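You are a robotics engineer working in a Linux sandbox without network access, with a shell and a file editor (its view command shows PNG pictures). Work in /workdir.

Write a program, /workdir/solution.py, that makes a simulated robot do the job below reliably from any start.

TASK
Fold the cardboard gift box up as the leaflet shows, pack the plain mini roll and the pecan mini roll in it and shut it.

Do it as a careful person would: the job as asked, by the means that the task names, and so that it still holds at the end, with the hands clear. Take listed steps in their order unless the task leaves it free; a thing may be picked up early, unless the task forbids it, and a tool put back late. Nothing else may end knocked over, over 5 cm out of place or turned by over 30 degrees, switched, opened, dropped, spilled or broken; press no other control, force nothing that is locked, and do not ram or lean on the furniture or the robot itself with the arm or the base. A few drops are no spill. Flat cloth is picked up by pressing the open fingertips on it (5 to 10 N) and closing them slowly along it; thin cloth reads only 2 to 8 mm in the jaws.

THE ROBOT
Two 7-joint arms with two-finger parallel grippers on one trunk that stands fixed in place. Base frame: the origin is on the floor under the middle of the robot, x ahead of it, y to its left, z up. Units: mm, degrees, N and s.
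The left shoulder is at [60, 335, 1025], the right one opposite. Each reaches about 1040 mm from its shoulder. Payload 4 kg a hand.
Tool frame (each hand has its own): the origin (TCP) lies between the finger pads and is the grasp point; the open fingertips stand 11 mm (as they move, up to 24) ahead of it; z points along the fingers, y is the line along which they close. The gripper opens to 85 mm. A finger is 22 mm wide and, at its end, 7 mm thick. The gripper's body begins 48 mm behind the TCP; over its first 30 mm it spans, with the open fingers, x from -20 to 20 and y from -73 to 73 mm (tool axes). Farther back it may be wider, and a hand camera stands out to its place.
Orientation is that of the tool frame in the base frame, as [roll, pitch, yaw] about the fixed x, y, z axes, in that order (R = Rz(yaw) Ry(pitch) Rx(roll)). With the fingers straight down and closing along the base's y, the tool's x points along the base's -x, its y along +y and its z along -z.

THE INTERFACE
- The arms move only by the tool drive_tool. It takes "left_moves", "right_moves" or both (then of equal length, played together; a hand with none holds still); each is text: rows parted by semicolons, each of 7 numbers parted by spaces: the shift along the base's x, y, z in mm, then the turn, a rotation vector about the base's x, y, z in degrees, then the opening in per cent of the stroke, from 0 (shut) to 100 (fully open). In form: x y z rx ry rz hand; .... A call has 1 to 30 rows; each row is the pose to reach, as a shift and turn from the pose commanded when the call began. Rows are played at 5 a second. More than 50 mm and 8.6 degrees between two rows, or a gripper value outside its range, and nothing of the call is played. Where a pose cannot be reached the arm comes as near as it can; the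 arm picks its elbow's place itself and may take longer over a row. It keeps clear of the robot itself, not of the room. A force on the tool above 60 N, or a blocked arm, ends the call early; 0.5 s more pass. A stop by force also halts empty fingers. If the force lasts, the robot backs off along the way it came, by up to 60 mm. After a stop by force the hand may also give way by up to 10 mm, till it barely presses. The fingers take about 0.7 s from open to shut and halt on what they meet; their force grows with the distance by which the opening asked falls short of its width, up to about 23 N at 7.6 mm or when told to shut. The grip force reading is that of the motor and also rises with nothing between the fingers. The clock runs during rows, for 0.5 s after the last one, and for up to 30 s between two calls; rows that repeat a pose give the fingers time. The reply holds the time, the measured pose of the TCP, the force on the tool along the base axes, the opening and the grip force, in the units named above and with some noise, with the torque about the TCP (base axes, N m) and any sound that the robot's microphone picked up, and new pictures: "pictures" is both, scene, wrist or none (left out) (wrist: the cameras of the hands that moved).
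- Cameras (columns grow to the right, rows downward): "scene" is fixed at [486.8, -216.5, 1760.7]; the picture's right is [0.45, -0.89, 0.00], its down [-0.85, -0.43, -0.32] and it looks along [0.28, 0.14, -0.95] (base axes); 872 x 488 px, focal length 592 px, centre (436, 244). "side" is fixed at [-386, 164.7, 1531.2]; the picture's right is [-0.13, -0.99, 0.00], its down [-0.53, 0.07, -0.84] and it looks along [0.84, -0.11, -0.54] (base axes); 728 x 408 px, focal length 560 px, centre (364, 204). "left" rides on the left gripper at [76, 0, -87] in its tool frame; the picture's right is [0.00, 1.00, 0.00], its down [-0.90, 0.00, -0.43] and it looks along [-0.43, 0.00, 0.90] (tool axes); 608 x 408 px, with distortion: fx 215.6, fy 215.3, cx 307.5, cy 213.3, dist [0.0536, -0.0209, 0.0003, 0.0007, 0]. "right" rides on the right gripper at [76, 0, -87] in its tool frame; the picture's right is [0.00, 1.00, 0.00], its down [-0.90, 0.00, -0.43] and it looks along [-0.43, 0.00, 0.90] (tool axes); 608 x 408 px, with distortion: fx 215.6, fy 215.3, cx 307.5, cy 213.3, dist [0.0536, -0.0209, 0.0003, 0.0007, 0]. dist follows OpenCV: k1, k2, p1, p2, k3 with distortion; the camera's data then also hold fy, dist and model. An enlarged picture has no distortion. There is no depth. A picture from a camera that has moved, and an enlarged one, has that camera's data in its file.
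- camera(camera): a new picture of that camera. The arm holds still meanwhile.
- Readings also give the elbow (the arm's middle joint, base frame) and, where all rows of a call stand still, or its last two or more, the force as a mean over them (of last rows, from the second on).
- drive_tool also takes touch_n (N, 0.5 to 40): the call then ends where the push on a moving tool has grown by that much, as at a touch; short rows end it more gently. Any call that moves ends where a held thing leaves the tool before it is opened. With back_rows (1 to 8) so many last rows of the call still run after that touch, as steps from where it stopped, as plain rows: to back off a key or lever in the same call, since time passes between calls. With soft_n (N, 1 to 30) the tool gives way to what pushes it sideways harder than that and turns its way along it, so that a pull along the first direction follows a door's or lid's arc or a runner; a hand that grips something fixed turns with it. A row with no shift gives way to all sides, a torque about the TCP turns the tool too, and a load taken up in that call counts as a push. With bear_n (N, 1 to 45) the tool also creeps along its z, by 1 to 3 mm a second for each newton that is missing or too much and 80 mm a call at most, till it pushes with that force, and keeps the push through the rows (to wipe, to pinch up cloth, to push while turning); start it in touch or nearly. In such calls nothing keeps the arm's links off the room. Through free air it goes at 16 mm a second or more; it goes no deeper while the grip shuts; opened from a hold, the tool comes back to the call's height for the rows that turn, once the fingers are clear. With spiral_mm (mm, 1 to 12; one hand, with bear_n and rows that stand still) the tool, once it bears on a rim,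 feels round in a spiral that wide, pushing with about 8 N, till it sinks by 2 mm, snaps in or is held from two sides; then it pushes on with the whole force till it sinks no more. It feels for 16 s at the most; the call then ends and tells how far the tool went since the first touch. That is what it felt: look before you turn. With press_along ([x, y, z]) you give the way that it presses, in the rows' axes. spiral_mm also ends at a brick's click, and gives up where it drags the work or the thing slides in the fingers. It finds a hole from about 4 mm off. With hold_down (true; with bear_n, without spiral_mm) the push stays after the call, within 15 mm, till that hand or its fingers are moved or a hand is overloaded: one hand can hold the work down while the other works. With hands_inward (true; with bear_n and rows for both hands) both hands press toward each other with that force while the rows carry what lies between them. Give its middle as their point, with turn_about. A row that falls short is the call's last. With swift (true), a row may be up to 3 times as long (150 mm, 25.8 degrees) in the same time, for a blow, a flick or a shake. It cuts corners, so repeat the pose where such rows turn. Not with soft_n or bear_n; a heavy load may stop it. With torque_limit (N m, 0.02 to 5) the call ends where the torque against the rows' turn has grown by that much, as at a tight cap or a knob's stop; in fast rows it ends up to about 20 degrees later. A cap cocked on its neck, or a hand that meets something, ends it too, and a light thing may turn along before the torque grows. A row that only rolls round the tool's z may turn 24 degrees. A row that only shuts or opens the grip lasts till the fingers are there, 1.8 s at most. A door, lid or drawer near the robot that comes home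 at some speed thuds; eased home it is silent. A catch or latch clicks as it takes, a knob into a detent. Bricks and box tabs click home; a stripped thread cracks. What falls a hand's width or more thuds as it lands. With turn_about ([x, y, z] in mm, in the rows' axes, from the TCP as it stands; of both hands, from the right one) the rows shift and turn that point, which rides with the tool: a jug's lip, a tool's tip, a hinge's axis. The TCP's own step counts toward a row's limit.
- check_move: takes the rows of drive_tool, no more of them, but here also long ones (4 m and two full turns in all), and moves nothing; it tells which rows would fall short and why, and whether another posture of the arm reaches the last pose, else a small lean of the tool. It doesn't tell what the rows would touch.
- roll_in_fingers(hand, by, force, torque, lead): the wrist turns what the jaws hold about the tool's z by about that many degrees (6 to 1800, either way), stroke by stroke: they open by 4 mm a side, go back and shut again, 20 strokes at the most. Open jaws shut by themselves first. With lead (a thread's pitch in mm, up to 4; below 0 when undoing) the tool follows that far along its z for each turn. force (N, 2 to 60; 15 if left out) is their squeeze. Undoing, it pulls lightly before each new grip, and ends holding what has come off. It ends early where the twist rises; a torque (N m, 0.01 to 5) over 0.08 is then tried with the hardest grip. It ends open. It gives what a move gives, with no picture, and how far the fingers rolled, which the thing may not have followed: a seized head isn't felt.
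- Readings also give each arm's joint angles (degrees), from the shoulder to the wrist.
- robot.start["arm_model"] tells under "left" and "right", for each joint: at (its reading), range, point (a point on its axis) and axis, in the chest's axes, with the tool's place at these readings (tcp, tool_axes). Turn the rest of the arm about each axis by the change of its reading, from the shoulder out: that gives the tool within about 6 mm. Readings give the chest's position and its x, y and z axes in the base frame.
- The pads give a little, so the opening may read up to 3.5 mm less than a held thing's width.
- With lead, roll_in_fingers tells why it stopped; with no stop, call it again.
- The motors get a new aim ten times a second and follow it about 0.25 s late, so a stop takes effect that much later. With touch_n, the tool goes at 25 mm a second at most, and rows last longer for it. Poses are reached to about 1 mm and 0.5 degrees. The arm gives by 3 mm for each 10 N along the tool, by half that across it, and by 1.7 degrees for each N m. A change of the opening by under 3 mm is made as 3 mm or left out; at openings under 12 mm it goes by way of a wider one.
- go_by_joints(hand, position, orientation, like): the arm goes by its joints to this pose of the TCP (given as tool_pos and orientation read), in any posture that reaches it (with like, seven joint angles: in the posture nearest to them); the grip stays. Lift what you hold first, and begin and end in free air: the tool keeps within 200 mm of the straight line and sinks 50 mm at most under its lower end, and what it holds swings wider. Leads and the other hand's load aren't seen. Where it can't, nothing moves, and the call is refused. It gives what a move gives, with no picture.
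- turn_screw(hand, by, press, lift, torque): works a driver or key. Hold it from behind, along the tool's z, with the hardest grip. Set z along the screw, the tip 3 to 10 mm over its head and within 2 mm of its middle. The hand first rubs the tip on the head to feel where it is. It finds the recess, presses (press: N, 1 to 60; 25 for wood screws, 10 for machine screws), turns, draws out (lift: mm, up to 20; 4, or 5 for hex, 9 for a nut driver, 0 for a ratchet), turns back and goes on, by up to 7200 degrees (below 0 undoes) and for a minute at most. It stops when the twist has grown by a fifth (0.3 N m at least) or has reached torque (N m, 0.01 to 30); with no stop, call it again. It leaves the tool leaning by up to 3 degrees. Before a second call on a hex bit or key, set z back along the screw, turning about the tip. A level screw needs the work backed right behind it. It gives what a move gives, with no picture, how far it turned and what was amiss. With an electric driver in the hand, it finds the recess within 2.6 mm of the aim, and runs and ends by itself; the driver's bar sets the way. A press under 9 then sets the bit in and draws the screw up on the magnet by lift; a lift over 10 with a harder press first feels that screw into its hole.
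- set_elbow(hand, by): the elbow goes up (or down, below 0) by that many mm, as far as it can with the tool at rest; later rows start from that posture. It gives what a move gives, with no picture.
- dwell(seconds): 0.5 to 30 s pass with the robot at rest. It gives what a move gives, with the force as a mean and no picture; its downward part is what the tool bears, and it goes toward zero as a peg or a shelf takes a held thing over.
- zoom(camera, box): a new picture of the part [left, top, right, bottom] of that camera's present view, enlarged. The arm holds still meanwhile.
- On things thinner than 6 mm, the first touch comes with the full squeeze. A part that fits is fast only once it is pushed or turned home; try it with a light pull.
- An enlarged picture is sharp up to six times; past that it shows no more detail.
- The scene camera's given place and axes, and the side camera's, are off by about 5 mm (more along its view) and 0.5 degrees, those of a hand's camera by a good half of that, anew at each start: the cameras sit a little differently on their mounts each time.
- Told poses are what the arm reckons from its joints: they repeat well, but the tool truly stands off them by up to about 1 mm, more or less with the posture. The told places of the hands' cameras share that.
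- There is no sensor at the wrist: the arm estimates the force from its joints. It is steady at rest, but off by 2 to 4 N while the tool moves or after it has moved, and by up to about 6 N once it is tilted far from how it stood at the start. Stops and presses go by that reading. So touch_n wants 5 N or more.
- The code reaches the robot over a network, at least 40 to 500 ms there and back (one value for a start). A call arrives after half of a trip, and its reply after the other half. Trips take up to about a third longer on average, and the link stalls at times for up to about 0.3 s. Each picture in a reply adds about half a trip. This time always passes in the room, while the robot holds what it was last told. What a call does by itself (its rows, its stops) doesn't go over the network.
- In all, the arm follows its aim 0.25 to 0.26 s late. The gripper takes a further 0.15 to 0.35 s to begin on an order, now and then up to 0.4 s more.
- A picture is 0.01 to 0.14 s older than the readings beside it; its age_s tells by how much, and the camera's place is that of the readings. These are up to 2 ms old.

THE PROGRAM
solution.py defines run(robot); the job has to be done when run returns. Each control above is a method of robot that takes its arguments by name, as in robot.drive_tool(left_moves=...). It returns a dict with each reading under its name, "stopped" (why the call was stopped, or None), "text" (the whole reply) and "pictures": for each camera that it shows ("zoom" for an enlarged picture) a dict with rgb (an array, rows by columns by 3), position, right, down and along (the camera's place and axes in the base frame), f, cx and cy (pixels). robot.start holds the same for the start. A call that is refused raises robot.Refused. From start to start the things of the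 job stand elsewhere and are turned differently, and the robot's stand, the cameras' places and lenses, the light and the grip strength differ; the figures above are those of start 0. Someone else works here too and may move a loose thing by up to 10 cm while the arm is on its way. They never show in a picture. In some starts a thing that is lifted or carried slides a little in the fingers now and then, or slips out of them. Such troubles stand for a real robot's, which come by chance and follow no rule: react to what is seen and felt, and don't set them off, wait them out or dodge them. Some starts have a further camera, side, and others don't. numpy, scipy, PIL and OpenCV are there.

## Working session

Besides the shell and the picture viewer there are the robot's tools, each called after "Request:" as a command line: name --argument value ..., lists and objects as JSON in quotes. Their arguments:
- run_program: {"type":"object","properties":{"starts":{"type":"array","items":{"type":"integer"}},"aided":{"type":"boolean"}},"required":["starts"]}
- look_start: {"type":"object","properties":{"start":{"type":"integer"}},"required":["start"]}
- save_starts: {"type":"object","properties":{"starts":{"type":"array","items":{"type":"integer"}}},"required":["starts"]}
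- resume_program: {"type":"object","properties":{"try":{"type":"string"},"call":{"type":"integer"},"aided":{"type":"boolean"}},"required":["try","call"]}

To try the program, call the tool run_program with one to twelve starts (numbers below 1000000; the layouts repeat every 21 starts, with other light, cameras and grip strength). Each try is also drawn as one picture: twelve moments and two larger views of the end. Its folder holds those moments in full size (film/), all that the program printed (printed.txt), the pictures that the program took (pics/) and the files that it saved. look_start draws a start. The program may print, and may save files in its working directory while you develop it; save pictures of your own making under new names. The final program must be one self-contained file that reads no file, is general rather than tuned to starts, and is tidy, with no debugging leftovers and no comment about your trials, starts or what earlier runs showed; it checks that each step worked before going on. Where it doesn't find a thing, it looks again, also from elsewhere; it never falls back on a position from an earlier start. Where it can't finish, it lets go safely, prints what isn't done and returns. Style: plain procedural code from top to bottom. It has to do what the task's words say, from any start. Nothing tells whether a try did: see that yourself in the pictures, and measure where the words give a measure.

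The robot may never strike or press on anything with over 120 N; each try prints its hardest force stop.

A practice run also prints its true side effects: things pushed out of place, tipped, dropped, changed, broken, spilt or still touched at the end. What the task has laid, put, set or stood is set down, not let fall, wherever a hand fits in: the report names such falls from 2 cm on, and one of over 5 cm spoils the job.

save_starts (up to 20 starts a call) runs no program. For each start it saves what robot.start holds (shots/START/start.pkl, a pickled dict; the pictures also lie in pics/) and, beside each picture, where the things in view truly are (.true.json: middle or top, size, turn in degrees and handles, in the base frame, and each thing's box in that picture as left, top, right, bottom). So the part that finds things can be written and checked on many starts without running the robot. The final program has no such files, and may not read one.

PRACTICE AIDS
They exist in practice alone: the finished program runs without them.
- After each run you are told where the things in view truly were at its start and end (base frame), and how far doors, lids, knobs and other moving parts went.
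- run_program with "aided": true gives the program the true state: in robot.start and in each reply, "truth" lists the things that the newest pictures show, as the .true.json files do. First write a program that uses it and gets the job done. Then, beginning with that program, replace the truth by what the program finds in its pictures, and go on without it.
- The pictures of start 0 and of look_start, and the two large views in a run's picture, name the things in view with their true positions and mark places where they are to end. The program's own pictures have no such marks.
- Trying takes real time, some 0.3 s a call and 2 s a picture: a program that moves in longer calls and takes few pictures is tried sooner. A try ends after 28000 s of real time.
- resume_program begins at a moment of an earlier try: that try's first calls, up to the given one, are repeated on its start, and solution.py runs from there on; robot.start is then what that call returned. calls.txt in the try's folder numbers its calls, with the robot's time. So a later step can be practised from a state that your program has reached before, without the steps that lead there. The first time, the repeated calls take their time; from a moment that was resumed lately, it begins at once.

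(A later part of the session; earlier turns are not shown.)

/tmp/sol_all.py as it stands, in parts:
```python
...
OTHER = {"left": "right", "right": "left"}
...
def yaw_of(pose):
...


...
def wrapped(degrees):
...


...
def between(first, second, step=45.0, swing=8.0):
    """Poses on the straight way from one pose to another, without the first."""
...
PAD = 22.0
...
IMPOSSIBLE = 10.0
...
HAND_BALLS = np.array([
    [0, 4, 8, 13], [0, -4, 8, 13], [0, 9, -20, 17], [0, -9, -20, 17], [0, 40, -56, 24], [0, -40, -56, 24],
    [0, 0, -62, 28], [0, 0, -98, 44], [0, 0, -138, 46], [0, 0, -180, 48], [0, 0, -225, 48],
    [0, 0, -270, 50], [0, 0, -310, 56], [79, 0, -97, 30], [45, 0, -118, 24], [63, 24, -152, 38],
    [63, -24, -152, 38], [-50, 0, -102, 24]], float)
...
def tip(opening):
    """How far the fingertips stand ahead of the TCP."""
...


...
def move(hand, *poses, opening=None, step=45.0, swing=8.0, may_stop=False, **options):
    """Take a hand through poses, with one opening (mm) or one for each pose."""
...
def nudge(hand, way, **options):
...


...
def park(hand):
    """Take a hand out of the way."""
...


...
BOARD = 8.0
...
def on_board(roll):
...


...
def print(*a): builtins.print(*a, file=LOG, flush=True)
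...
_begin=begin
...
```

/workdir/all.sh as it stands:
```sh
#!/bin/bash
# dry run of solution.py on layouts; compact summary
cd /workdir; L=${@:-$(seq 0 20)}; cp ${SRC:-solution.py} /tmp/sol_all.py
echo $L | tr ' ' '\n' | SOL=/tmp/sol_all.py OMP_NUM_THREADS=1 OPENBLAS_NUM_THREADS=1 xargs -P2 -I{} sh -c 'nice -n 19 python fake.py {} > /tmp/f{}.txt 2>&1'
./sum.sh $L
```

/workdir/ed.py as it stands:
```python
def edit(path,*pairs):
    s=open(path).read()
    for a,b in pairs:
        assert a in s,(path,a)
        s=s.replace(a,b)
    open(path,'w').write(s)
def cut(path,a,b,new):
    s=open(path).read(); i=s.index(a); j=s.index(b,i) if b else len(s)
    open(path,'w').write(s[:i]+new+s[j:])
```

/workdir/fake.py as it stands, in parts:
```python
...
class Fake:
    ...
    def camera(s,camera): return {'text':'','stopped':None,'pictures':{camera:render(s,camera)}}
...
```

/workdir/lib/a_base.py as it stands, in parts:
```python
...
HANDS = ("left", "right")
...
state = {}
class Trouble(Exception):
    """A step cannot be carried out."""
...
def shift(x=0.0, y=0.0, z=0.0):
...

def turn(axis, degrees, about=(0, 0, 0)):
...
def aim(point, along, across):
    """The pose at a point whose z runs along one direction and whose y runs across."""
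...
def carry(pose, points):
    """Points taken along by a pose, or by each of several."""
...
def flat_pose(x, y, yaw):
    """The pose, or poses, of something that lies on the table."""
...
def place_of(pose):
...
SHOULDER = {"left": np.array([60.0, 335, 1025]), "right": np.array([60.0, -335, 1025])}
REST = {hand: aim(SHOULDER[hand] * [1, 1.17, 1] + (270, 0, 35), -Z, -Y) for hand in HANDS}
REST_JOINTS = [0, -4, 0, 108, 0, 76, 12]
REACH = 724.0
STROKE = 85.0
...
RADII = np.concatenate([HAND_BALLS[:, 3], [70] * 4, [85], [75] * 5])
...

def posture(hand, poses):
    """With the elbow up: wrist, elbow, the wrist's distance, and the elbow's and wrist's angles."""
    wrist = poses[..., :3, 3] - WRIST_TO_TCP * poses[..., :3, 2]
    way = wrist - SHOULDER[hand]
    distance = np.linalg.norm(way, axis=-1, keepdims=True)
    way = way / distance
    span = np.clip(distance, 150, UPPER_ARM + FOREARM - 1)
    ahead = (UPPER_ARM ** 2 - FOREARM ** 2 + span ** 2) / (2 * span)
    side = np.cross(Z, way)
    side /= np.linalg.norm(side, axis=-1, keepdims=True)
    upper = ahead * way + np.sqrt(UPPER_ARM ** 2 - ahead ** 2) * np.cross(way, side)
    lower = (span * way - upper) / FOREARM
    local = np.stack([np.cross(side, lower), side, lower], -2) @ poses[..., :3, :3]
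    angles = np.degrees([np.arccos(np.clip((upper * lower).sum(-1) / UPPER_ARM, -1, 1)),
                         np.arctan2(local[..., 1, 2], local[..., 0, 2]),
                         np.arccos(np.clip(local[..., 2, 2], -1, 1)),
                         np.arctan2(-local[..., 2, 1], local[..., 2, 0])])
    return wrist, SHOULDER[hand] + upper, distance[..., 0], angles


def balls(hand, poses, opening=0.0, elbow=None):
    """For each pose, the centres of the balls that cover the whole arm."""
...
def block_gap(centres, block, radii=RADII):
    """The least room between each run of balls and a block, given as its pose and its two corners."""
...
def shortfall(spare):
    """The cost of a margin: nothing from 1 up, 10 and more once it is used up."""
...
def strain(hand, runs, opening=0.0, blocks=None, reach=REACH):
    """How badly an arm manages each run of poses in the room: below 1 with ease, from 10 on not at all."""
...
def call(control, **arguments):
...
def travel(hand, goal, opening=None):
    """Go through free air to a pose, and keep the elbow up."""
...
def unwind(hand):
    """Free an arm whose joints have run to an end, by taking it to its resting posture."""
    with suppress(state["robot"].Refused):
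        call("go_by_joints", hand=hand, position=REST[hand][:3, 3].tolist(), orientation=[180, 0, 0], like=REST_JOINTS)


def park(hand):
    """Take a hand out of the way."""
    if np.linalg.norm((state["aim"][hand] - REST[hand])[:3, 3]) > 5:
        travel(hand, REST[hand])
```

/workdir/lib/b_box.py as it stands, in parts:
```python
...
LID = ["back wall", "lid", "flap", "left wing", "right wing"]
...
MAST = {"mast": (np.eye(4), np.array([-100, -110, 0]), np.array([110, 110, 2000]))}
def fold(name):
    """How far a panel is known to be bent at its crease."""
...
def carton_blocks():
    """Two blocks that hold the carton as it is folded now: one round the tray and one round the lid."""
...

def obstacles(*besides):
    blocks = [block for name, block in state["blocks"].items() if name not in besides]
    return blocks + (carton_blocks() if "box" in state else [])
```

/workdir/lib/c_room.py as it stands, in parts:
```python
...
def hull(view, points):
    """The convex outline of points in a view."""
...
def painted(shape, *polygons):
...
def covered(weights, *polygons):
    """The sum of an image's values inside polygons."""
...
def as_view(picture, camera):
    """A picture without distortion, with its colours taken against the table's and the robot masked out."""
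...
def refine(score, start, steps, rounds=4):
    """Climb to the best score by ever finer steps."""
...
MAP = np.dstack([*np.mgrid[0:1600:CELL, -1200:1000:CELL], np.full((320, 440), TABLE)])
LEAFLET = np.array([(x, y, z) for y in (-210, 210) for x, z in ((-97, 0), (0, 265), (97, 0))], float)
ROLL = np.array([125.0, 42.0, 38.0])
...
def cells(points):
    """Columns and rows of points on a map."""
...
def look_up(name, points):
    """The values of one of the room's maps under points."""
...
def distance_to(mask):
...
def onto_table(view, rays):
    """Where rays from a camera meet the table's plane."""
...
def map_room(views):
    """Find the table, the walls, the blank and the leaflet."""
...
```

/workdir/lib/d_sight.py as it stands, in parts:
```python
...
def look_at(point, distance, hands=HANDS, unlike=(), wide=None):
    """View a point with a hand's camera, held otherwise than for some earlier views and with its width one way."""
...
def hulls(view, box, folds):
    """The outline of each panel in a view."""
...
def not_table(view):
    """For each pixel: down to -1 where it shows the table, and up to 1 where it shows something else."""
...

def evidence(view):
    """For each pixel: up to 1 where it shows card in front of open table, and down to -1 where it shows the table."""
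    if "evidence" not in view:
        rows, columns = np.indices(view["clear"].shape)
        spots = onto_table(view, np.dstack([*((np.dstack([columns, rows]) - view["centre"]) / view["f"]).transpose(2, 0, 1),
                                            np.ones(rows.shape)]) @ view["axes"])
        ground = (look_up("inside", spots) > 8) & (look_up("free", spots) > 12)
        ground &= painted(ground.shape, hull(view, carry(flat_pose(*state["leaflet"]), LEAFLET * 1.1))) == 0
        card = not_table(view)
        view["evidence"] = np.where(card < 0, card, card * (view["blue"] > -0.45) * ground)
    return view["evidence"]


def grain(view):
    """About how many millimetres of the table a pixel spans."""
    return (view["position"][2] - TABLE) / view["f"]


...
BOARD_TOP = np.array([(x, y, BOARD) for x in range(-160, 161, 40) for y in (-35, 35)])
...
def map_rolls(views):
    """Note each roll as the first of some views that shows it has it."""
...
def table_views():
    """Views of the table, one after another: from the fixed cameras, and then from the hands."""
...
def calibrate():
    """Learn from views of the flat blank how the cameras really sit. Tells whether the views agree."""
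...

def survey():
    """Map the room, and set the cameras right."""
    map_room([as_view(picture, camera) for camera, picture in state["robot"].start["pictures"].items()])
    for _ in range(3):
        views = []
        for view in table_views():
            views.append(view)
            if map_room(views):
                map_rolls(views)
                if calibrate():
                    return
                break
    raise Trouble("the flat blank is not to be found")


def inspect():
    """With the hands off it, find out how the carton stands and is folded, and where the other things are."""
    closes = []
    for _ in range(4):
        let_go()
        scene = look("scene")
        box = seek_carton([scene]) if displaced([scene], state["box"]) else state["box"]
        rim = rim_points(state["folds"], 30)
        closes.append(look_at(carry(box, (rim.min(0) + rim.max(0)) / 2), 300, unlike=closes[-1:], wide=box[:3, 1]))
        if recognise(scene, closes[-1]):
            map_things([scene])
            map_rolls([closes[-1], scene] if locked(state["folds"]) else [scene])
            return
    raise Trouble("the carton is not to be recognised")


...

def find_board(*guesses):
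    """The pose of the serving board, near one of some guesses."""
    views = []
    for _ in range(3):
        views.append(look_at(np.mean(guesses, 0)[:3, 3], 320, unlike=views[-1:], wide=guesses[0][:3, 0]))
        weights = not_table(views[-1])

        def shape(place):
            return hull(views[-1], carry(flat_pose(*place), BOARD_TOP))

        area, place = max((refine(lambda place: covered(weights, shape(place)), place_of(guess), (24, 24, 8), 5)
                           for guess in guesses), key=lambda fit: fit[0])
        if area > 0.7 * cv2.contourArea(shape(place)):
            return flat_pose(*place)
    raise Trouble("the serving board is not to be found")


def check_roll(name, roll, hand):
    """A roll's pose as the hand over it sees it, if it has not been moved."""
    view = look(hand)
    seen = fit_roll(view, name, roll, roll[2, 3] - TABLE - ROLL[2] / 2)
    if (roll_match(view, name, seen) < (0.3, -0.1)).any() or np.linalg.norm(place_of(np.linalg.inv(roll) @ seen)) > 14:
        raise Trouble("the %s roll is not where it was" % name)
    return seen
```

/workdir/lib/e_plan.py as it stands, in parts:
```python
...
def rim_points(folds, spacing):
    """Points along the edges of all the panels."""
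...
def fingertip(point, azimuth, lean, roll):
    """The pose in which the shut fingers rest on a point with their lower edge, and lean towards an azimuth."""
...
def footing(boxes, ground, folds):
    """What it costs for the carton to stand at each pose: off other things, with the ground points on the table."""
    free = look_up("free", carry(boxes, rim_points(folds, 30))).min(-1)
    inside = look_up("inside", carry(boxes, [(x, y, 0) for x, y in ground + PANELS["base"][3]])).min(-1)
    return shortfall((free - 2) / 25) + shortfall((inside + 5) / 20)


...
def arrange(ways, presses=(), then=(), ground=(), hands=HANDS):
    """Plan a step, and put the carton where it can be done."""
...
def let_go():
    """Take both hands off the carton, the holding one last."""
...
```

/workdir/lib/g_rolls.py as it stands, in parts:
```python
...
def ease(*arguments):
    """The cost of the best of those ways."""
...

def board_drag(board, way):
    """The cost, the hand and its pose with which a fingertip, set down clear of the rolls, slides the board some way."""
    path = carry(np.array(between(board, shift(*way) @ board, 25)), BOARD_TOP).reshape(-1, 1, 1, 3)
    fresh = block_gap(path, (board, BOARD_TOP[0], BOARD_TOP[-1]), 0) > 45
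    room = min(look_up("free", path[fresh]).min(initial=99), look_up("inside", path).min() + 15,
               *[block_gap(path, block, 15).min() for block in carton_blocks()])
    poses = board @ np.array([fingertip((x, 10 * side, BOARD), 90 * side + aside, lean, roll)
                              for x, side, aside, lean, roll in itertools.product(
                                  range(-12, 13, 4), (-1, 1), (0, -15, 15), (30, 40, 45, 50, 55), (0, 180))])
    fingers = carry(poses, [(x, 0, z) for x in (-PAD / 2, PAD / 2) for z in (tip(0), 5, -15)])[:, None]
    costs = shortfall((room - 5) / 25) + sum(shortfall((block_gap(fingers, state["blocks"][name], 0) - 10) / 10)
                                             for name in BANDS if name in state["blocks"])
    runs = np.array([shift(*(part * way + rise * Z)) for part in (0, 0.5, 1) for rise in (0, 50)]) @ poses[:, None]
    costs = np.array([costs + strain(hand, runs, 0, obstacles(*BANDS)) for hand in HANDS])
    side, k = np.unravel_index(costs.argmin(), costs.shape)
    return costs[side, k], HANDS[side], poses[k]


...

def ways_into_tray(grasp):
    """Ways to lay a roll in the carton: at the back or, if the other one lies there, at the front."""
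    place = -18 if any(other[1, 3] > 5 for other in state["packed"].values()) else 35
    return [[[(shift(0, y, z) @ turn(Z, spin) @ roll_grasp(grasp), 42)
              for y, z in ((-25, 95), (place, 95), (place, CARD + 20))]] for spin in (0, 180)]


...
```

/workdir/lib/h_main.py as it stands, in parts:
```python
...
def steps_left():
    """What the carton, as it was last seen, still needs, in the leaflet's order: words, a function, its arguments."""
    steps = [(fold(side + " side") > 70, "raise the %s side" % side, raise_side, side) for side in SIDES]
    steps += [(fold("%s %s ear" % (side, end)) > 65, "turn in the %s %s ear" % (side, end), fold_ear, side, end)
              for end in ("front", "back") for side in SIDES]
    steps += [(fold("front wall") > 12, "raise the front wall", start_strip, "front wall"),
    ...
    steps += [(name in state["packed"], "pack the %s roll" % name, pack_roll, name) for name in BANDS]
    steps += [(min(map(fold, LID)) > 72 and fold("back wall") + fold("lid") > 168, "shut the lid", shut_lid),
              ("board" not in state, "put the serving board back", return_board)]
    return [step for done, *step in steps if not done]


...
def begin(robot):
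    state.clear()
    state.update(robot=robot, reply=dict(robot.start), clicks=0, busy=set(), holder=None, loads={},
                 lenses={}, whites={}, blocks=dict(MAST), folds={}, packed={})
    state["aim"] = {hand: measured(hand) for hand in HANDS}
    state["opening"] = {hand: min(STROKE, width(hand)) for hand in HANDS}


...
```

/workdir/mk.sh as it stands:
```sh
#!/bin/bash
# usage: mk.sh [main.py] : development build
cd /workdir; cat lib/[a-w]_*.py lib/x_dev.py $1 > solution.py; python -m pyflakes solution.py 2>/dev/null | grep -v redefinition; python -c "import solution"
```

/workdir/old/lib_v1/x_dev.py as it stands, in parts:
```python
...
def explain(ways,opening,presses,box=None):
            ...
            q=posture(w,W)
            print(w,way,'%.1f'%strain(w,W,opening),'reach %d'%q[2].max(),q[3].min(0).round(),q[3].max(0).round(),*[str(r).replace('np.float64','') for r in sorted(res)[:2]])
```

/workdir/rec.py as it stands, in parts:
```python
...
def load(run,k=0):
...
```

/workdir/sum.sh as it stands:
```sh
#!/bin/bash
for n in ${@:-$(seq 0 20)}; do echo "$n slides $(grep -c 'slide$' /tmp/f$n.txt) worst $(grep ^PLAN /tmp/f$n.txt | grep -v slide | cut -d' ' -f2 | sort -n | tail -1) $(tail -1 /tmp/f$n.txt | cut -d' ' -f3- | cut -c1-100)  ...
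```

View /workdir/my/a.png

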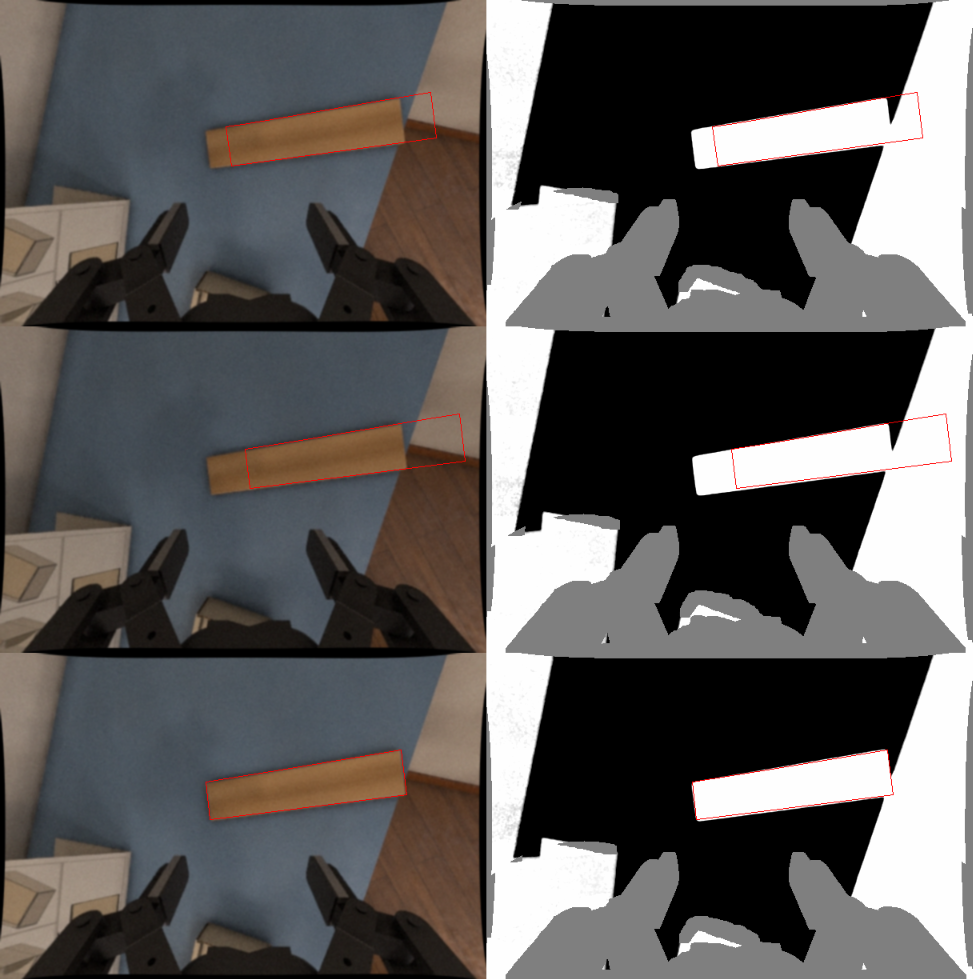

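```bash
cd /workdir; cat > /tmp/t.py <<'E'
import pickle,glob,numpy as np
np.set_printoptions(precision=0,suppress=True,linewidth=200)
for run in ['094_start46']:
  for f in sorted(glob.glob(f'/workdir/runs/{run}/v*_scene.pkl')):
    d=pickle.load(open(f,'rb')); r=d['reply']
    if d['tag'] in('inspect','survey'): print(f[-15:-10],d['tag'],np.array(r['left_joint angles']),np.array(r['right_joint angles']))
worst=[]
for d_ in sorted(glob.glob('/workdir/runs/09[34]_start*')):
    J=np.array([[pickle.load(open(f,'rb'))['reply'][h+'_joint angles'] for h in('left','right')] for f in sorted(glob.glob(d_+'/v*_scene.pkl'))])
    print(d_[-11:],abs(J[...,0]).max(0),abs(J[...,2]).max(0))
E
python /tmp/t.py; grep -n -B2 -A1 "at its end" runs/094_start46/log.txt | cut -c1-220; python -c "
import pickle;s=pickle.load(open('shots/0/start.pkl','rb'));print([j['range'] for j in s['arm_model']['left']['joints']] if 'joints' in s['arm_model']['left'] else s['arm_model']['left'])"
```

```text
v0000 survey [  4.  36. -36.  75.  21.  76. 140.] [-58.  33. -92.  92.  33.  89. 144.]
v0009 survey [ -2.  -4.  10. 108.   1.  76.  12.] [ -9.  -4.   4. 108.   0.  76.  13.]
v0052 inspect [ 17.  -6.  27. 109.   2.  76.  10.] [ 13.  -5.  24. 108.   2.  76.  10.]
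v0088 inspect [ 16.  -5.  27. 108.   2.  76.  10.] [ -4.  -4.   9. 108.   1.  76.  12.]
v0122 inspect [ 23.  -6.  33. 108.   3.  76.   9.] [-24.  -3. -11. 107.  -1.  76.  14.]
v0151 inspect [ 17.  -5.  27. 108.   3.  76.  10.] [-28.  -3. -14. 107.  -1.  76.  14.]
v0180 inspect [ -5.  -4.   8. 108.   0.  76.  12.] [-16.  -4.  -2. 107.   0.  76.  13.]
v0211 inspect [ -8.  -4.   5. 108.   0.  76.  13.] [  0.  -4.  12. 108.   1.  76.  12.]
v0241 inspect [-10.  -4.   3. 108.   0.  76.  13.] [-17.  -4.  -4. 107.  -0.  76.  13.]
v0258 inspect [ -7.  -4.   6. 108.   0.  76.  13.] [-19.  -4.  -5. 108.  -1.  76.  14.]
v0286 inspect [ 18.  -5.  29. 108.   3.  76.  10.] [-22.  -4.  -8. 107.  -1.  76.  14.]
v0303 inspect [ 22.  -6.  32. 108.   3.  76.  10.] [-24.  -4.  -9. 108.  -1.  76.  15.]
v0351 inspect [ 19.  -5.  29. 108.   3.  76.   9.] [ -80.   -5.  -61.  106.  176.  -77. -159.]
v0370 inspect [ 19.  -5.  29. 108.   3.  76.   9.] [ -96.  -11.  -69.  106.  170.  -78. -150.]
v0389 inspect [ 21.  -6.  31. 109.   2.  76.  10.] [ -92.   -9.  -67.  106.  172.  -77. -153.]
v0429 inspect [ 20.  -5.  30. 108.   3.  77.   9.] [ -7.  -4.   6. 108.   0.  76.  13.]
v0446 inspect [ 33.  -7.  42. 109.   4.  76.   7.] [ -7.  -4.   6. 108.   0.  76.  12.]
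v0482 inspect [ -2.  -4.  10. 108.   1.  76.  12.] [ -6.  -4.   7. 108.   0.  76.  12.]
v0509 inspect [  7.  -4.  19. 108.   1.  76.  11.] [ -4.  -4.   8. 108.   1.  76.  12.]
v0547 inspect [  7.  -5.  18. 108.   2.  76.  10.] [  8.  -5.  20. 108.   1.  76.  11.]
v0564 inspect [  7.  -5.  19. 108.   1.  76.  11.] [ -2.  -4.  10. 108.   1.  76.  12.]
v0613 inspect [  7.  -4.  19. 108.   1.  76.  11.] [ -5.  -4.   8. 108.   1.  76.  12.]
v0658 inspect [ 16.  -5.  26. 108.   2.  76.  10.] [ -4.  -4.   8. 108.   1.  76.  12.]
v0678 inspect [ 15.  -5.  26. 108.   2.  76.  10.] [ 19.  -6.  29. 109.   3.  76.   9.]
093_start42 [55. 43.] [46. 62.]
093_start43 [54. 56.] [42. 69.]
093_start44 [43. 53.] [56. 47.]
093_start45 [31. 50.] [39. 37.]
093_start46 [ 4. 58.] [36. 92.]
093_start48 [ 79. 128.] [ 60. 149.]
093_start49 [56. 61.] [39. 83.]
093_start52 [49. 58.] [56. 44.]
093_start54 [51. 48.] [53. 72.]
093_start55 [48. 46.] [46. 60.]
093_start72 [55. 54.] [50. 33.]
093_start80 [126.  45.] [148.  46.]
094_start46 [ 57. 131.] [ 44. 162.]
094_start47 [34. 67.] [37. 51.]
094_start50 [32. 70.] [44. 60.]
094_start53 [51. 55.] [37. 26.]
094_start56 [52. 43.] [56. 45.]
094_start57 [36. 39.] [70. 58.]
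094_start58 [42. 65.] [79. 36.]
094_start61 [36. 47.] [60. 43.]
094_start63 [102. 102.] [129. 105.]
094_start69 [49. 50.] [47. 74.]
094_start70 [53. 59.] [44. 83.]
094_start79 [ 44. 100.] [ 79. 104.]
1:    right hand out of reach, approached as far as the arm can: row 9 (row 9: joint 6, 7 at its end (1 is at the shoulder); short by 2.0 mm and 3.0 degrees)
2-CAL True {'left': array([ 3.8,  2.2, -1.1, -0.1, -0.3,  0.2]), 'right': array([ 0.8,  1.4, -0.2, -0. , -0.3, -0.1]), 'scene': array([-0.2,  1.1, -7.5,  0.1,  0.2, -0.2])}
--
112-PLAN 0.5 [0.  0.  0.  0.4] right [500. -51.] -135 
113-  glance l [-0.3 -0.2  0.2]
114:    right hand out of reach, approached as far as the arm can: row 9 (row 9: joint 6, 7 at its end (1 is at the shoulder); short by 23.0 mm and 7.0 degrees)
115-  glance r [-0.2  0.  -0.3]
{'at': [0.21, 32.09, -36.16, 77.49, 18.79, 76.39, 143.49], 'range': [[-175.0, 175.0], [-126.0, 126.0], [-175.0, 175.0], [2.0, 145.0], [-175.0, 175.0], [-117.0, 117.0], [-175.0, 175.0]], 'point': [[60.0, 330.0, -128.4], [60.0, 335.4, 0.0], [171.8, 341.3, 178.2], [280.3, 335.8, 358.5], [439.9, 210.0, 311.5], [522.5, 148.5, 286.6], [522.4, 148.3, 119.1]], 'axis': [[0.0, 0.0, -1.0], [0.0037, 1.0, 0.0], [0.5312, -0.002, 0.8472], [0.5029, 0.8055, -0.3134], [0.7807, -0.5789, -0.2352], [0.5956, 0.8033, -0.0003], [0.0, -0.0003, -1.0]], 'slides': [False, False, False, False, False, False, False], 'tcp': [522.4, 148.3, -22.9], 'tool_axes': [[-1.0, 0.0007, 0.0], [0.0007, 1.0, -0.0003], [0.0, -0.0003, -1.0]]}
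```

```bash
cd /workdir; rm -rf old/lib_094; cp -r lib old/lib_094; python - <<'E'
from ed import *
edit('lib/a_base.py',
('''REST = {hand: aim(SHOULDER[hand] * [1, 1.17, 1] + (270, 0, 35), -Z, -Y) for hand in HANDS}
REST_JOINTS = [0, -4, 0, 108, 0, 76, 12]
''',''),
('''def posture(hand, poses):''','''def resting(hand, swing=12, radius=276):
    """A pose with the fingers down, swung outward about the shoulder and so far from it."""
    return shift(*SHOULDER[hand]) @ turn(Z * SHOULDER[hand][1], swing) @ aim((radius, 0, 35), -Z, -Y)


def posture(hand, poses):'''),
('''    """Free an arm whose joints have run to an end, by taking it to its resting posture."""
    with suppress(state["robot"].Refused):
        call("go_by_joints", hand=hand, position=REST[hand][:3, 3].tolist(), orientation=[180, 0, 0], like=REST_JOINTS)
''','''    """Free an arm whose joints have run to an end, by taking it to a plain posture before its shoulder."""
    with suppress(state["robot"].Refused):
        call("go_by_joints", hand=hand, position=resting(hand, 0, 340)[:3, 3].tolist(), orientation=[180, 0, 0],
             like=[0, 5, 0, 99, 0, 76, 0])
'''),
('''    if np.linalg.norm((state["aim"][hand] - REST[hand])[:3, 3]) > 5:
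        travel(hand, REST[hand])''','''    if np.linalg.norm((state["aim"][hand] - state["rest"][hand])[:3, 3]) > 5:
        travel(hand, state["rest"][hand])'''))
edit('lib/b_box.py',
('''    return blocks + (carton_blocks() if "box" in state else [])''','''    return blocks + (carton_blocks() if "box" in state and "carton" not in besides else [])'''),
('''def obstacles(*besides):
''','''def obstacles(*besides):
    """Blocks round all that stands in the room, besides some things."""
'''))
edit('lib/h_main.py',
('''    state["opening"] = {hand''','''    state["rest"] = {hand: resting(hand) for hand in HANDS}
    state["opening"] = {hand'''),
('''blocks=dict(MAST), folds={}, packed={})''','''blocks=dict(MAST), folds={}, packed={}, lane=NO_LANE)'''),
('''    steps += [(min(map(fold, LID)) > 72 and fold("back wall") + fold("lid") > 168, "shut the lid", shut_lid),
              ("board" not in state, "put the serving board back", return_board)]''',
'''    steps += [("board" not in state, "put the serving board back", return_board),
              (min(map(fold, LID)) > 72 and fold("back wall") + fold("lid") > 168, "shut the lid", shut_lid)]'''))
edit('lib/c_room.py',
('''LEAFLET = np.array(''','''NO_LANE = np.full(MAP.shape[:2], np.inf)
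LEAFLET = np.array('''))
open('lib/c_room.py','a').write('''

def choose_rest(hand):
    """The resting pose that keeps off the walls and hides least of the table round the carton from the scene camera."""
    eye = np.array(state["robot"].start["pictures"]["scene"]["position"])
    rays = MAP[(state["inside"] > 0) & (np.linalg.norm(MAP - state["box"][:3, 3], axis=2) < 500)][::7] - eye
    rays /= np.linalg.norm(rays, axis=1, keepdims=True)
    options = []
    for swing, radius in itertools.product(range(10, 101, 15), (276, 380)):
        pose = resting(hand, swing, radius)
        centres = balls(hand, pose) - eye
        hidden = ((centres ** 2).sum(1) - (rays @ centres.T) ** 2 < (1.3 * RADII) ** 2).any(1).mean()
        cost = strain(hand, [pose], STROKE) + 10 * hidden + abs(swing - 40) / 60 + (380 - radius) / 100
        options.append((cost + shortfall((min(block_gap(centres[None] + eye, block) for block in obstacles()) - 20) / 80), swing, radius))
    print('REST', hand, sorted(options)[:2])
    return resting(hand, *min(options)[1:])
''')
cut('lib/d_sight.py','def evidence(view):','def grain(view):','''def floor_plan(view):
    """For each pixel: where its ray meets the table's plane, and whether that is on the table and past the leaflet."""
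    rows, columns = np.indices(view["clear"].shape)
    spots = onto_table(view, np.dstack([*((np.dstack([columns, rows]) - view["centre"]) / view["f"]).transpose(2, 0, 1),
                                        np.ones(rows.shape)]) @ view["axes"])
    leaflet = painted(rows.shape, hull(view, carry(flat_pose(*state["leaflet"]), LEAFLET * 1.1)))
    return spots, (look_up("inside", spots) > 8) & (leaflet == 0)


def evidence(view):
    """For each pixel: up to 1 where it shows card in front of open table, and down to -1 where it shows the table."""
    if "evidence" not in view:
        (spots, ground), card = floor_plan(view), not_table(view)
        view["evidence"] = np.where(card < 0, card, card * (view["blue"] > -0.45) * ground * (look_up("free", spots) > 12))
    return view["evidence"]


''')
cut('lib/d_sight.py','def survey():','def inspect():','''def survey():
    """Map the room, from more views each time that it does not come out, and set the cameras right."""
    if map_room([as_view(picture, camera) for camera, picture in state["robot"].start["pictures"].items()]):
        state["rest"] = {hand: choose_rest(hand) for hand in HANDS}
    for least in (1, 3, 6):
        views = []
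        for view in table_views():
            views.append(view)
            if len(views) >= least and map_room(views):
                map_rolls(views)
                if calibrate():
                    return
                break
    raise Trouble("the flat blank is not to be found")


''')
cut('lib/d_sight.py','def find_board(','def check_roll(','''def find_board(*guesses):
    """The pose of the serving board, near one of some guesses."""
    views = []
    for _ in range(3):
        view = look_at(np.mean(guesses, 0)[:3, 3], 320, unlike=views[-1:], wide=guesses[0][:3, 0])
        ground = floor_plan(view)[1] & (painted(view["clear"].shape, *hulls(view, state["box"], state["folds"])) == 0)
        weights = np.minimum(not_table(view), ground)

        def shape(place):
            return hull(view, carry(flat_pose(*place), BOARD_TOP))

        area, place = max((refine(lambda place: covered(weights, shape(place)), place_of(guess), (24, 24, 8), 5)
                           for guess in guesses), key=lambda fit: fit[0])
        if area > 0.7 * cv2.contourArea(shape(place)):
            return flat_pose(*place)
        views.append(view)
    raise Trouble("the serving board is not to be found")


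''')
E
./mk.sh; cat > /tmp/t.py <<'E'
exec(open('/workdir/rp.py').read())
import types
def trial(tag,start):
    state.clear(); _begin(types.SimpleNamespace(start=start))
    ok=map_room([as_view(p,c) for c,p in start['pictures'].items() if c!='side'])
    print(tag,ok,np.round(start['pictures']['scene']['position']),place_of(state['box']).round(),[(round(float(np.degrees(np.arctan2(b[0][1,2],b[0][0,2])))),round(b[0][:3,2]@b[0][:3,3])) for n,b in state['blocks'].items() if n[0]=='wall'])
    for h in HANDS: choose_rest(h)
np.set_printoptions(legacy='1.25')
for k in range(21): trial(k,pickle.load(open(f'/workdir/shots/{k}/start.pkl','rb')))
for d in sorted(glob.glob('/workdir/runs/09[34]_start*')):
    P={}
    for f in glob.glob(d+'/v0000_*.pkl'):
        q=pickle.load(open(f,'rb')); P[q['camera']]={**q['picture'],'rgb':cv2.imdecode(q['picture']['rgb'],1)}
    trial(int(d.split('start')[1])%21,{**q['reply'],'pictures':P})
E
python /tmp/t.py | sed -E 's/([0-9]\.[0-9])[0-9]+/\1/g' | paste - - - | sed 's/REST //g' | sort -n -s -k1,1
```

```text
0 True [ 487. -216. 1761.] [565.  25.  12.] [(-45, 1146), (45, 944)]	left [(0.0, 40, 380), (0.2, 25, 380)]	right [(0.0, 40, 380), (0.2, 25, 380)]
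0 True [ 378. -158. 1742.] [560.  25.  12.] [(-46, 1133), (44, 937)]	left [(0.0, 40, 380), (0.2, 25, 380)]	right [(0.0, 40, 380), (0.2, 25, 380)]
0 True [ 390.  -56. 1754.] [560.  30.  12.] [(-45, 1135), (45, 944)]	left [(0.0, 40, 380), (0.2, 25, 380)]	right [(0.0, 40, 380), (0.2, 25, 380)]
1 True [ 356. -252. 1795.] [540. -50.  60.] [(-46, 1090), (44, 902)]	left [(0.0, 40, 380), (0.2, 25, 380)]	right [(0.0, 40, 380), (0.2, 25, 380)]
1 True [ 364. -360. 1782.] [535. -55.  60.] [(-45, 1092), (45, 887)]	left [(0.0, 40, 380), (0.2, 25, 380)]	right [(0.0, 40, 380), (0.2, 25, 380)]
2 True [ 655. -105. 1788.] [635. 270.  52.] [(-45, 990), (45, 1092)]	left [(0.0, 40, 380), (0.2, 25, 380)]	right [(0.0, 40, 380), (0.2, 25, 380)]
2 True [ 445. -417. 1864.] [635. 285.  52.] [(-45, 979), (45, 1114)]	left [(0.0, 40, 380), (0.2, 25, 380)]	right [(0.0, 40, 380), (0.2, 25, 380)]
3 True [ 386.    9. 1744.] [ 615.  185. -164.] [(-90, 542), (0, 1141), (90, 672)]	left [(0.3, 25, 380), (0.5, 10, 380)]	right [(0.8, 10, 380), (1.5, 10, 276)]
3 True [ 378. -108. 1735.] [ 615.  175. -164.] [(-90, 545), (0, 1140), (90, 650)]	left [(0.5, 10, 380), (0.7, 25, 380)]	right [(0.8, 10, 380), (1.5, 10, 276)]
4 True [ 630. -438. 1749.] [ 585.  -15. -172.] [(-45, 1138), (45, 902)]	left [(0.0, 40, 380), (0.2, 25, 380)]	right [(0.0, 40, 380), (0.2, 25, 380)]
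4 True [ 550. -455. 1762.] [ 590.  -20. -172.] [(-45, 1138), (45, 894)]	left [(0.0, 40, 380), (0.2, 25, 380)]	right [(0.0, 40, 380), (0.2, 25, 380)]
4 True [ 550. -455. 1762.] [ 590.  -20. -172.] [(-45, 1138), (45, 894)]	left [(0.0, 40, 380), (0.2, 25, 380)]	right [(0.0, 40, 380), (0.2, 25, 380)]
5 True [ 422.  -94. 1760.] [645. 235. 160.] [(-90, 545), (0, 1145), (90, 650)]	left [(0.5, 10, 380), (0.7, 25, 380)]	right [(0.8, 10, 380), (1.5, 10, 276)]
5 True [ 360.  -32. 1749.] [645. 240. 160.] [(-90, 545), (0, 1150), (90, 655)]	left [(0.5, 10, 380), (0.5, 25, 380)]	right [(0.8, 10, 380), (1.5, 10, 276)]
6 True [ 620. -298. 1740.] [ 545.   -5. -108.] [(-45, 1043), (45, 951)]	left [(0.0, 40, 380), (0.2, 25, 380)]	right [(0.0, 40, 380), (0.2, 25, 380)]
6 True [ 765. -366. 1711.] [ 545.   -5. -108.] [(-45, 1039), (45, 951)]	left [(0.0, 40, 380), (0.2, 25, 380)]	right [(0.0, 40, 380), (0.2, 25, 380)]
6 True [ 670. -188. 1766.] [ 545.  -10. -108.] [(-46, 1042), (44, 947)]	left [(0.0, 40, 380), (0.2, 25, 380)]	right [(0.0, 40, 380), (0.2, 25, 380)]
7 True [ 320. -221. 1757.] [535. -85.  36.] [(-45, 1185), (45, 891)]	left [(0.0, 40, 380), (0.2, 25, 380)]	right [(0.0, 40, 380), (0.2, 25, 380)]
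7 True [ 658. -467. 1735.] [535. -80.  36.] [(-45, 1199), (45, 902)]	left [(0.0, 40, 380), (0.2, 25, 380)]	right [(0.0, 40, 380), (0.2, 25, 380)]
7 True [ 299. -260. 1744.] [530. -80.  36.] [(-45, 1188), (45, 898)]	left [(0.0, 40, 380), (0.2, 25, 380)]	right [(0.0, 40, 380), (0.2, 25, 380)]
8 True [ 394.  216. 1776.] [ 610.  225. -176.] [(-90, 545), (0, 1145), (90, 650)]	left [(0.7, 25, 380), (1.1, 10, 380)]	right [(0.8, 10, 380), (1.5, 10, 276)]
8 True [ 683.   -1. 1812.] [ 605.  230. -176.] [(-90, 550), (0, 1150), (90, 645)]	left [(0.5, 10, 380), (0.8, 25, 380)]	right [(0.7, 10, 380), (1.5, 10, 276)]
9 True [ 255. -368. 1863.] [ 455. -205.  -28.] [(-90, 1053), (0, 1000)]	left [(0.0, 40, 380), (0.2, 25, 380)]	right [(0.2, 55, 380), (0.5, 70, 380)]
9 True [ 263. -274. 1861.] [ 450. -200.  -28.] [(-90, 1045), (0, 1005)]	left [(0.0, 40, 380), (0.2, 25, 380)]	right [(0.2, 40, 380), (0.2, 55, 380)]
10 True [ 406.    1. 1832.] [525. 325.  44.] [(-45, 991), (45, 1041)]	left [(0.0, 40, 380), (0.2, 55, 380)]	right [(0.0, 40, 380), (0.2, 25, 380)]
10 True [ 695. -135. 1808.] [540. 330.  44.] [(-45, 993), (45, 1061)]	left [(0.0, 40, 380), (0.2, 25, 380)]	right [(0.0, 40, 380), (0.2, 25, 380)]
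11 True [ 178. -195. 1730.] [ 405. -215.  152.] [(-90, 1055), (0, 900)]	left [(0.0, 40, 380), (0.2, 25, 380)]	right [(0.2, 40, 380), (0.2, 55, 380)]
11 True [ 139. -323. 1746.] [ 400. -220.  152.] [(-90, 1045), (0, 905)]	left [(0.0, 40, 380), (0.2, 25, 380)]	right [(1.0, 100, 380), (1.0, 85, 380)]
12 True [ 301.  -84. 1741.] [560.  80.  92.] [(-45, 1081), (45, 940)]	left [(0.0, 40, 380), (0.2, 25, 380)]	right [(0.0, 40, 380), (0.2, 25, 380)]
12 True [ 670. -363. 1721.] [560.  90.  92.] [(-45, 1096), (45, 955)]	left [(0.0, 40, 380), (0.2, 25, 380)]	right [(0.0, 40, 380), (0.2, 25, 380)]
13 True [ 624. -303. 1744.] [605.  55.  28.] [(-45, 1089), (45, 1039)]	left [(0.0, 40, 380), (0.2, 25, 380)]	right [(0.0, 40, 380), (0.2, 25, 380)]
13 True [ 476. -156. 1766.] [615.  55.  28.] [(-45, 1107), (45, 1039)]	left [(0.0, 40, 380), (0.2, 25, 380)]	right [(0.0, 40, 380), (0.2, 25, 380)]
14 True [ 110. -282. 1776.] [ 440. -255.   36.] [(-90, 1000), (0, 955)]	left [(0.0, 40, 380), (0.2, 25, 380)]	right [(1.0, 85, 380), (1.0, 100, 380)]
14 True [ 278. -102. 1776.] [ 440. -250.   36.] [(-90, 999), (0, 941)]	left [(0.0, 40, 380), (0.2, 25, 380)]	right [(0.0, 40, 380), (0.2, 55, 380)]
15 True [ 250.  -32. 2074.] [ 645.  225. -156.] [(90, 715), (-90, 490), (0, 1190)]	left [(0.2, 25, 380), (0.9, 10, 380)]	right [(3.9, 10, 276), (13.2, 10, 380)]
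15 True [ 254.   -1. 2077.] [ 645.  225. -156.] [(-90, 486), (0, 1186), (90, 722)]	left [(0.2, 25, 380), (0.9, 10, 380)]	right [(4.0, 10, 276), (13.3, 10, 380)]
16 True [ 601. -184. 1763.] [ 580.  220. -132.] [(-45, 1050), (45, 1043)]	left [(0.0, 40, 380), (0.2, 25, 380)]	right [(0.0, 40, 380), (0.2, 25, 380)]
16 True [ 745.  -89. 1782.] [ 585.  215. -132.] [(-45, 1054), (45, 1043)]	left [(0.0, 40, 380), (0.2, 25, 380)]	right [(0.0, 40, 380), (0.2, 25, 380)]
16 True [ 363.  -45. 1738.] [ 580.  215. -132.] [(-45, 1050), (45, 1050)]	left [(0.0, 40, 380), (0.2, 25, 380)]	right [(0.0, 40, 380), (0.2, 25, 380)]
17 True [ 601. -211. 1802.] [580.  95.  68.] [(-45, 1085), (45, 990)]	left [(0.0, 40, 380), (0.2, 25, 380)]	right [(0.0, 40, 380), (0.2, 25, 380)]
17 True [ 464. -148. 1794.] [585. 105.  68.] [(-45, 1085), (45, 1015)]	left [(0.0, 40, 380), (0.2, 25, 380)]	right [(0.0, 40, 380), (0.2, 25, 380)]
18 True [ 471.   -4. 1774.] [480. 145.  60.] [(-46, 1038), (44, 991)]	left [(0.0, 40, 380), (0.2, 25, 380)]	right [(0.0, 40, 380), (0.2, 25, 380)]
19 True [ 548. -133. 1847.] [695. 270.  48.] [(-90, 542), (0, 1238), (90, 655)]	left [(0.5, 10, 380), (0.6, 25, 380)]	right [(0.8, 10, 380), (1.6, 10, 276)]
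19 True [ 538.  136. 1868.] [695. 275.  48.] [(-90, 545), (0, 1235), (90, 660)]	left [(0.4, 25, 380), (0.5, 10, 380)]	right [(0.8, 10, 380), (1.5, 10, 276)]
20 True [ 702.   -7. 1786.] [560. 160.  12.] [(90, 645), (-90, 559), (0, 1134)]	left [(0.5, 10, 380), (0.7, 25, 380)]	right [(0.6, 10, 380), (1.5, 10, 276)]
```

```bash
cd /workdir; python - <<'E'
from ed import *
cut('lib/c_room.py','''        centres = balls(hand, pose) - eye''',None,'''        centres = balls(hand, pose)
        hidden = (((centres - eye) ** 2).sum(1) - (rays @ (centres - eye).T) ** 2 < (1.3 * RADII) ** 2).any(1).mean()
        room = min(block_gap(centres[None], block) for block in obstacles())
        options.append((10 * hidden + shortfall((room - 20) / 80) + abs(swing - 40) / 60 - radius / 100, swing, radius))
    print('REST', hand, min(options))
    return resting(hand, *min(options)[1:])
''')
edit('lib/c_room.py',('''        pose = resting(hand, swing, radius)
        centres = balls(hand, pose)
''','''        centres = balls(hand, resting(hand, swing, radius))
'''))
edit('lib/e_plan.py',
('''    """What it costs for the carton to stand at each pose: off other things, with the ground points on the table."""
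    free = look_up("free", carry(boxes, rim_points(folds, 30))).min(-1)
''','''    """What it costs for the carton to stand at each pose: off other things and the lane that is kept for the serving
    board, with the ground points on the table."""
    free, lane = (look_up(name, carry(boxes, rim_points(folds, 30))).min(-1) for name in ("free", "lane"))
'''),
('''    return shortfall((free - 2) / 25) + shortfall((inside + 5) / 20)''','''    return shortfall((free - 2) / 25) + shortfall((lane - 45) / 50) + shortfall((inside + 5) / 20)'''))
cut('lib/g_rolls.py','def board_drag(','def ways_into_tray(','''def board_drag(board, way, *besides):
    """The cost, the hand and its pose with which a fingertip, set down clear of the rolls, slides the board some way."""
    blocks = obstacles(*BANDS, *besides)
    path = carry(np.array(between(board, shift(*way) @ board, 25)), BOARD_TOP).reshape(-1, 1, 1, 3)
    fresh = path[block_gap(path, (board, BOARD_TOP[0], BOARD_TOP[-1]), 0) > 45]
    room = min(look_up("free", fresh).min(initial=99), look_up("inside", path).min() + 15,
               *[block_gap(fresh, block, 15).min(initial=99) for block in blocks])
    poses = board @ np.array([fingertip((x, 10 * side, BOARD), 90 * side + aside, lean, roll)
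                              for x, side, aside, lean, roll in itertools.product(
                                  range(-12, 13, 4), (-1, 1), (0, -15, 15), (30, 40, 45, 50, 55), (0, 180))])
    fingers = carry(poses, [(x, 0, z) for x in (-PAD / 2, PAD / 2) for z in (tip(0), 5, -15)])[:, None]
    costs = shortfall((room - 5) / 25) + sum(shortfall((block_gap(fingers, state["blocks"][name], 0) - 10) / 10)
                                             for name in BANDS if name in state["blocks"])
    runs = np.array([shift(*(part * way + rise * Z)) for part in (0, 0.5, 1) for rise in (0, 50)]) @ poses[:, None]
    costs = np.array([costs + strain(hand, runs, 0, blocks) for hand in HANDS])
    side, k = np.unravel_index(costs.argmin(), costs.shape)
    return costs[side, k], HANDS[side], poses[k]


def drag_board(board, way):
    cost, hand, pose = board_drag(board, way)
    print("BOARD", place_of(board), way, cost, hand, np.linalg.inv(board) @ pose[:, 3], pose[:3, 2])
    if cost >= IMPOSSIBLE:
        raise Trouble("the serving board cannot be moved")
    park(OTHER[hand])
    travel(hand, shift(z=50) @ pose, 0)
    state["busy"].add(hand)
    move(hand, shift(z=-6) @ pose, step=10)
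    state["board"] = shift(*way) @ board
    nudge(hand, way, step=8)
    nudge(hand, 56 * Z, step=15)


def draw_board(roll):
    """Put the carton aside, and draw the board nearer with the rolls on it. Tells whether there is room for that."""
    board = find_board(*[roll @ shift(x) for x in (-80, 80)])
    riders = [state["blocks"][name][0] for name in BANDS if name in state["blocks"] and on_board(state["blocks"][name][0])]
    options = [(IMPOSSIBLE * len(riders), None, None)]
    for way in sorted(np.mgrid[-270:-29:30, -180:181:45, :1].reshape(3, -1).T, key=np.linalg.norm):
        cost = np.linalg.norm(way) / 200 + sum(
            ease([*BANDS, "carton"], shift(*way) @ rider, range(-20, 21, 10), range(-45, 46, 15)) for rider in riders)
        if cost < options[-1][0]:
            drag, _, pose = board_drag(board, way, "carton")
            if drag < IMPOSSIBLE and cost + drag < options[-1][0]:
                options.append((cost + drag, way, pose))
    _, way, pose = options[-1]
    if way is None:
        return False
    swept = np.r_[carry(board, BOARD_TOP), carry(pose, HAND_BALLS[:11, :3])]
    swept = np.r_[swept, swept + way, carry(state.setdefault("board's place", board), BOARD_TOP)]
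    state["lane"] = distance_to(painted(MAP.shape, cv2.convexHull(cells(swept).astype(np.float32))[:, 0]))
    arrange(ways_into_tray((0, 0, 0)))
    drag_board(find_board(board), way)
    inspect()
    return True


def return_board():
    """Slide the board back to where it stood."""
    for _ in range(3):
        board = find_board(state["board"], state["board's place"])
        way = (state["board's place"] - board)[:3, 3]
        print('   board off by', way, wrapped(yaw_of(board) - yaw_of(state["board's place"])))
        if np.linalg.norm(way) < 15:
            del state["board"]
            state["lane"] = NO_LANE
            return
        drag_board(board, way)
        let_go()


''')
E
./mk.sh; time ./all.sh 0 1 2 3 4 5 6 7 8 10
```

```text
0 slides 5 worst 2.8 calls 587 sim 1219 cpu 108.9 
1 slides 4 worst 3.6 calls 539 sim 1116 cpu 90.7 
2 slides 7 worst 3.2 calls 600 sim 1245 cpu 106.1 
3 slides 7 worst 3.7 calls 537 sim 1093 cpu 105.0 
4 slides 4 worst 2.9 calls 556 sim 1150 cpu 89.8 
5 slides 8 worst 3.7 calls 509 sim 1048 cpu 113.9 
6 slides 6 worst 3.0 calls 594 sim 1235 cpu 113.5 
7 slides 8 worst 3.7 calls 660 sim 1383 cpu 122.6 
8 slides 7 worst 3.7 calls 526 sim 1075 cpu 114.2 
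10 slides 11 worst 3.4 calls 638 sim 1295 cpu 126.6 
real	9m39.468s
user	17m4.889s
sys	0m54.312s
```

```bash
cd /workdir; time ./all.sh 11 12 13 14 15 16 17 18 19 20
```

```text
11 slides 9 worst 3.5 calls 630 sim 1301 cpu 116.0 
12 slides 5 worst 3.0 calls 577 sim 1215 cpu 96.8 
13 slides 8 worst 3.1 calls 618 sim 1286 cpu 109.6 
14 slides 5 worst 2.8 calls 558 sim 1193 cpu 99.7 
15 slides 7 worst 3.0 calls 531 sim 1081 cpu 105.6 
16 slides 8 worst 3.0 calls 647 sim 1352 cpu 125.9 
17 slides 7 worst 3.2 calls 641 sim 1334 cpu 117.0 
18 slides 4 worst 2.7 calls 538 sim 1123 cpu 95.8 
19 slides 12 worst 5.1 calls 568 sim 1170 cpu 139.7 
20 slides 8 worst 4.1 calls 518 sim 1053 cpu 111.0 
real	9m31.241s
user	17m27.195s
sys	0m56.262s
```

```bash
cd /workdir; for n in $(seq 0 20); do echo "$n: $(awk '/NEARER|BOARD|DIRECT/{f=1} f' /tmp/f$n.txt | grep -E 'BOARD|NEARER|DIRECT|slide$' | sed -E 's/np.float64//g; s/^NEARER.*(\(\(.*)$/N\1/; s/^BOARD \[[^]]*\] (\[[^]]*\]) ([0-9]+\.[0-9]).*/B\1\2/; s/^PLAN.*slide/slide/; s/DIRECT (.)[a-z]* /D\1/' | tr -s ' ' | tr '\n' ' ')"; done
```

```text
0: B[-240 45 0]1.4 Dr(0, -15, 180) Dr(0, 0, 0) B[240. -43.5 0. ]0.1 slide 
1: Dr(0, 0, 0) Dr(0, 15, 0) 
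2: Dl(0, 30, 0) N((-12.5), 50, 0) Dr(-10, 15, 0) slide 
3: Dr(0, 30, 0) slide Dl(0, 30, 0) slide 
4: Dr(-10, 30, 0) N((-20.0), 30, 0) Dr(0, 0, 0) 
5: Dr(-10, 0, 0) Dr(-10, 0, 0) slide 
6: B[-210 135 0]0.8 Dr(0, -15, 0) Dl(0, 0, 0) B[ 210. -135. 0.]0.0 
7: B[-120 0 0]0.4 Dr(0, -30, 180) Dr(0, 0, 0) B[120. 0. 0.]0.0 slide 
8: Dr(-10, 15, 0) Dr(-10, 0, 0) slide 
9: 
10: Dr(0, -30, 0) slide N((-7.5), -50, 180) Dl(0, 0, 0) slide 
11: Dr(0, 0, 0) Dr(0, 0, 180) slide 
12: N((-10.0), -35, 180) Dl(0, -15, 180) Dr(0, -15, 180) 
13: Dr(0, -30, 0) slide N((0.0), -50, 180) Dr(0, -15, 0) 
14: Dr(0, 0, 0) Dr(0, 0, 0) 
15: Dr(-10, 0, 0) Dr(0, 30, 0) slide 
16: B[-270 45 0]6.7 Dl(-10, 15, 0) Dl(0, 15, 0) B[270. -43.5 0. ]4.4 slide 
17: N((0.0), 45, 0) Dr(-10, 0, 0) slide B[-180 0 0]0.0 Dr(-10, 0, 0) B[180. 0. 0.]0.0 slide 
18: Dl(-10, 0, 0) Dr(0, -15, 0) 
19: Dr(0, -30, 180) Dl(0, 15, 0) slide 
20: Dr(-10, 0, 180) Dr(0, -30, 180) slide slide 
```

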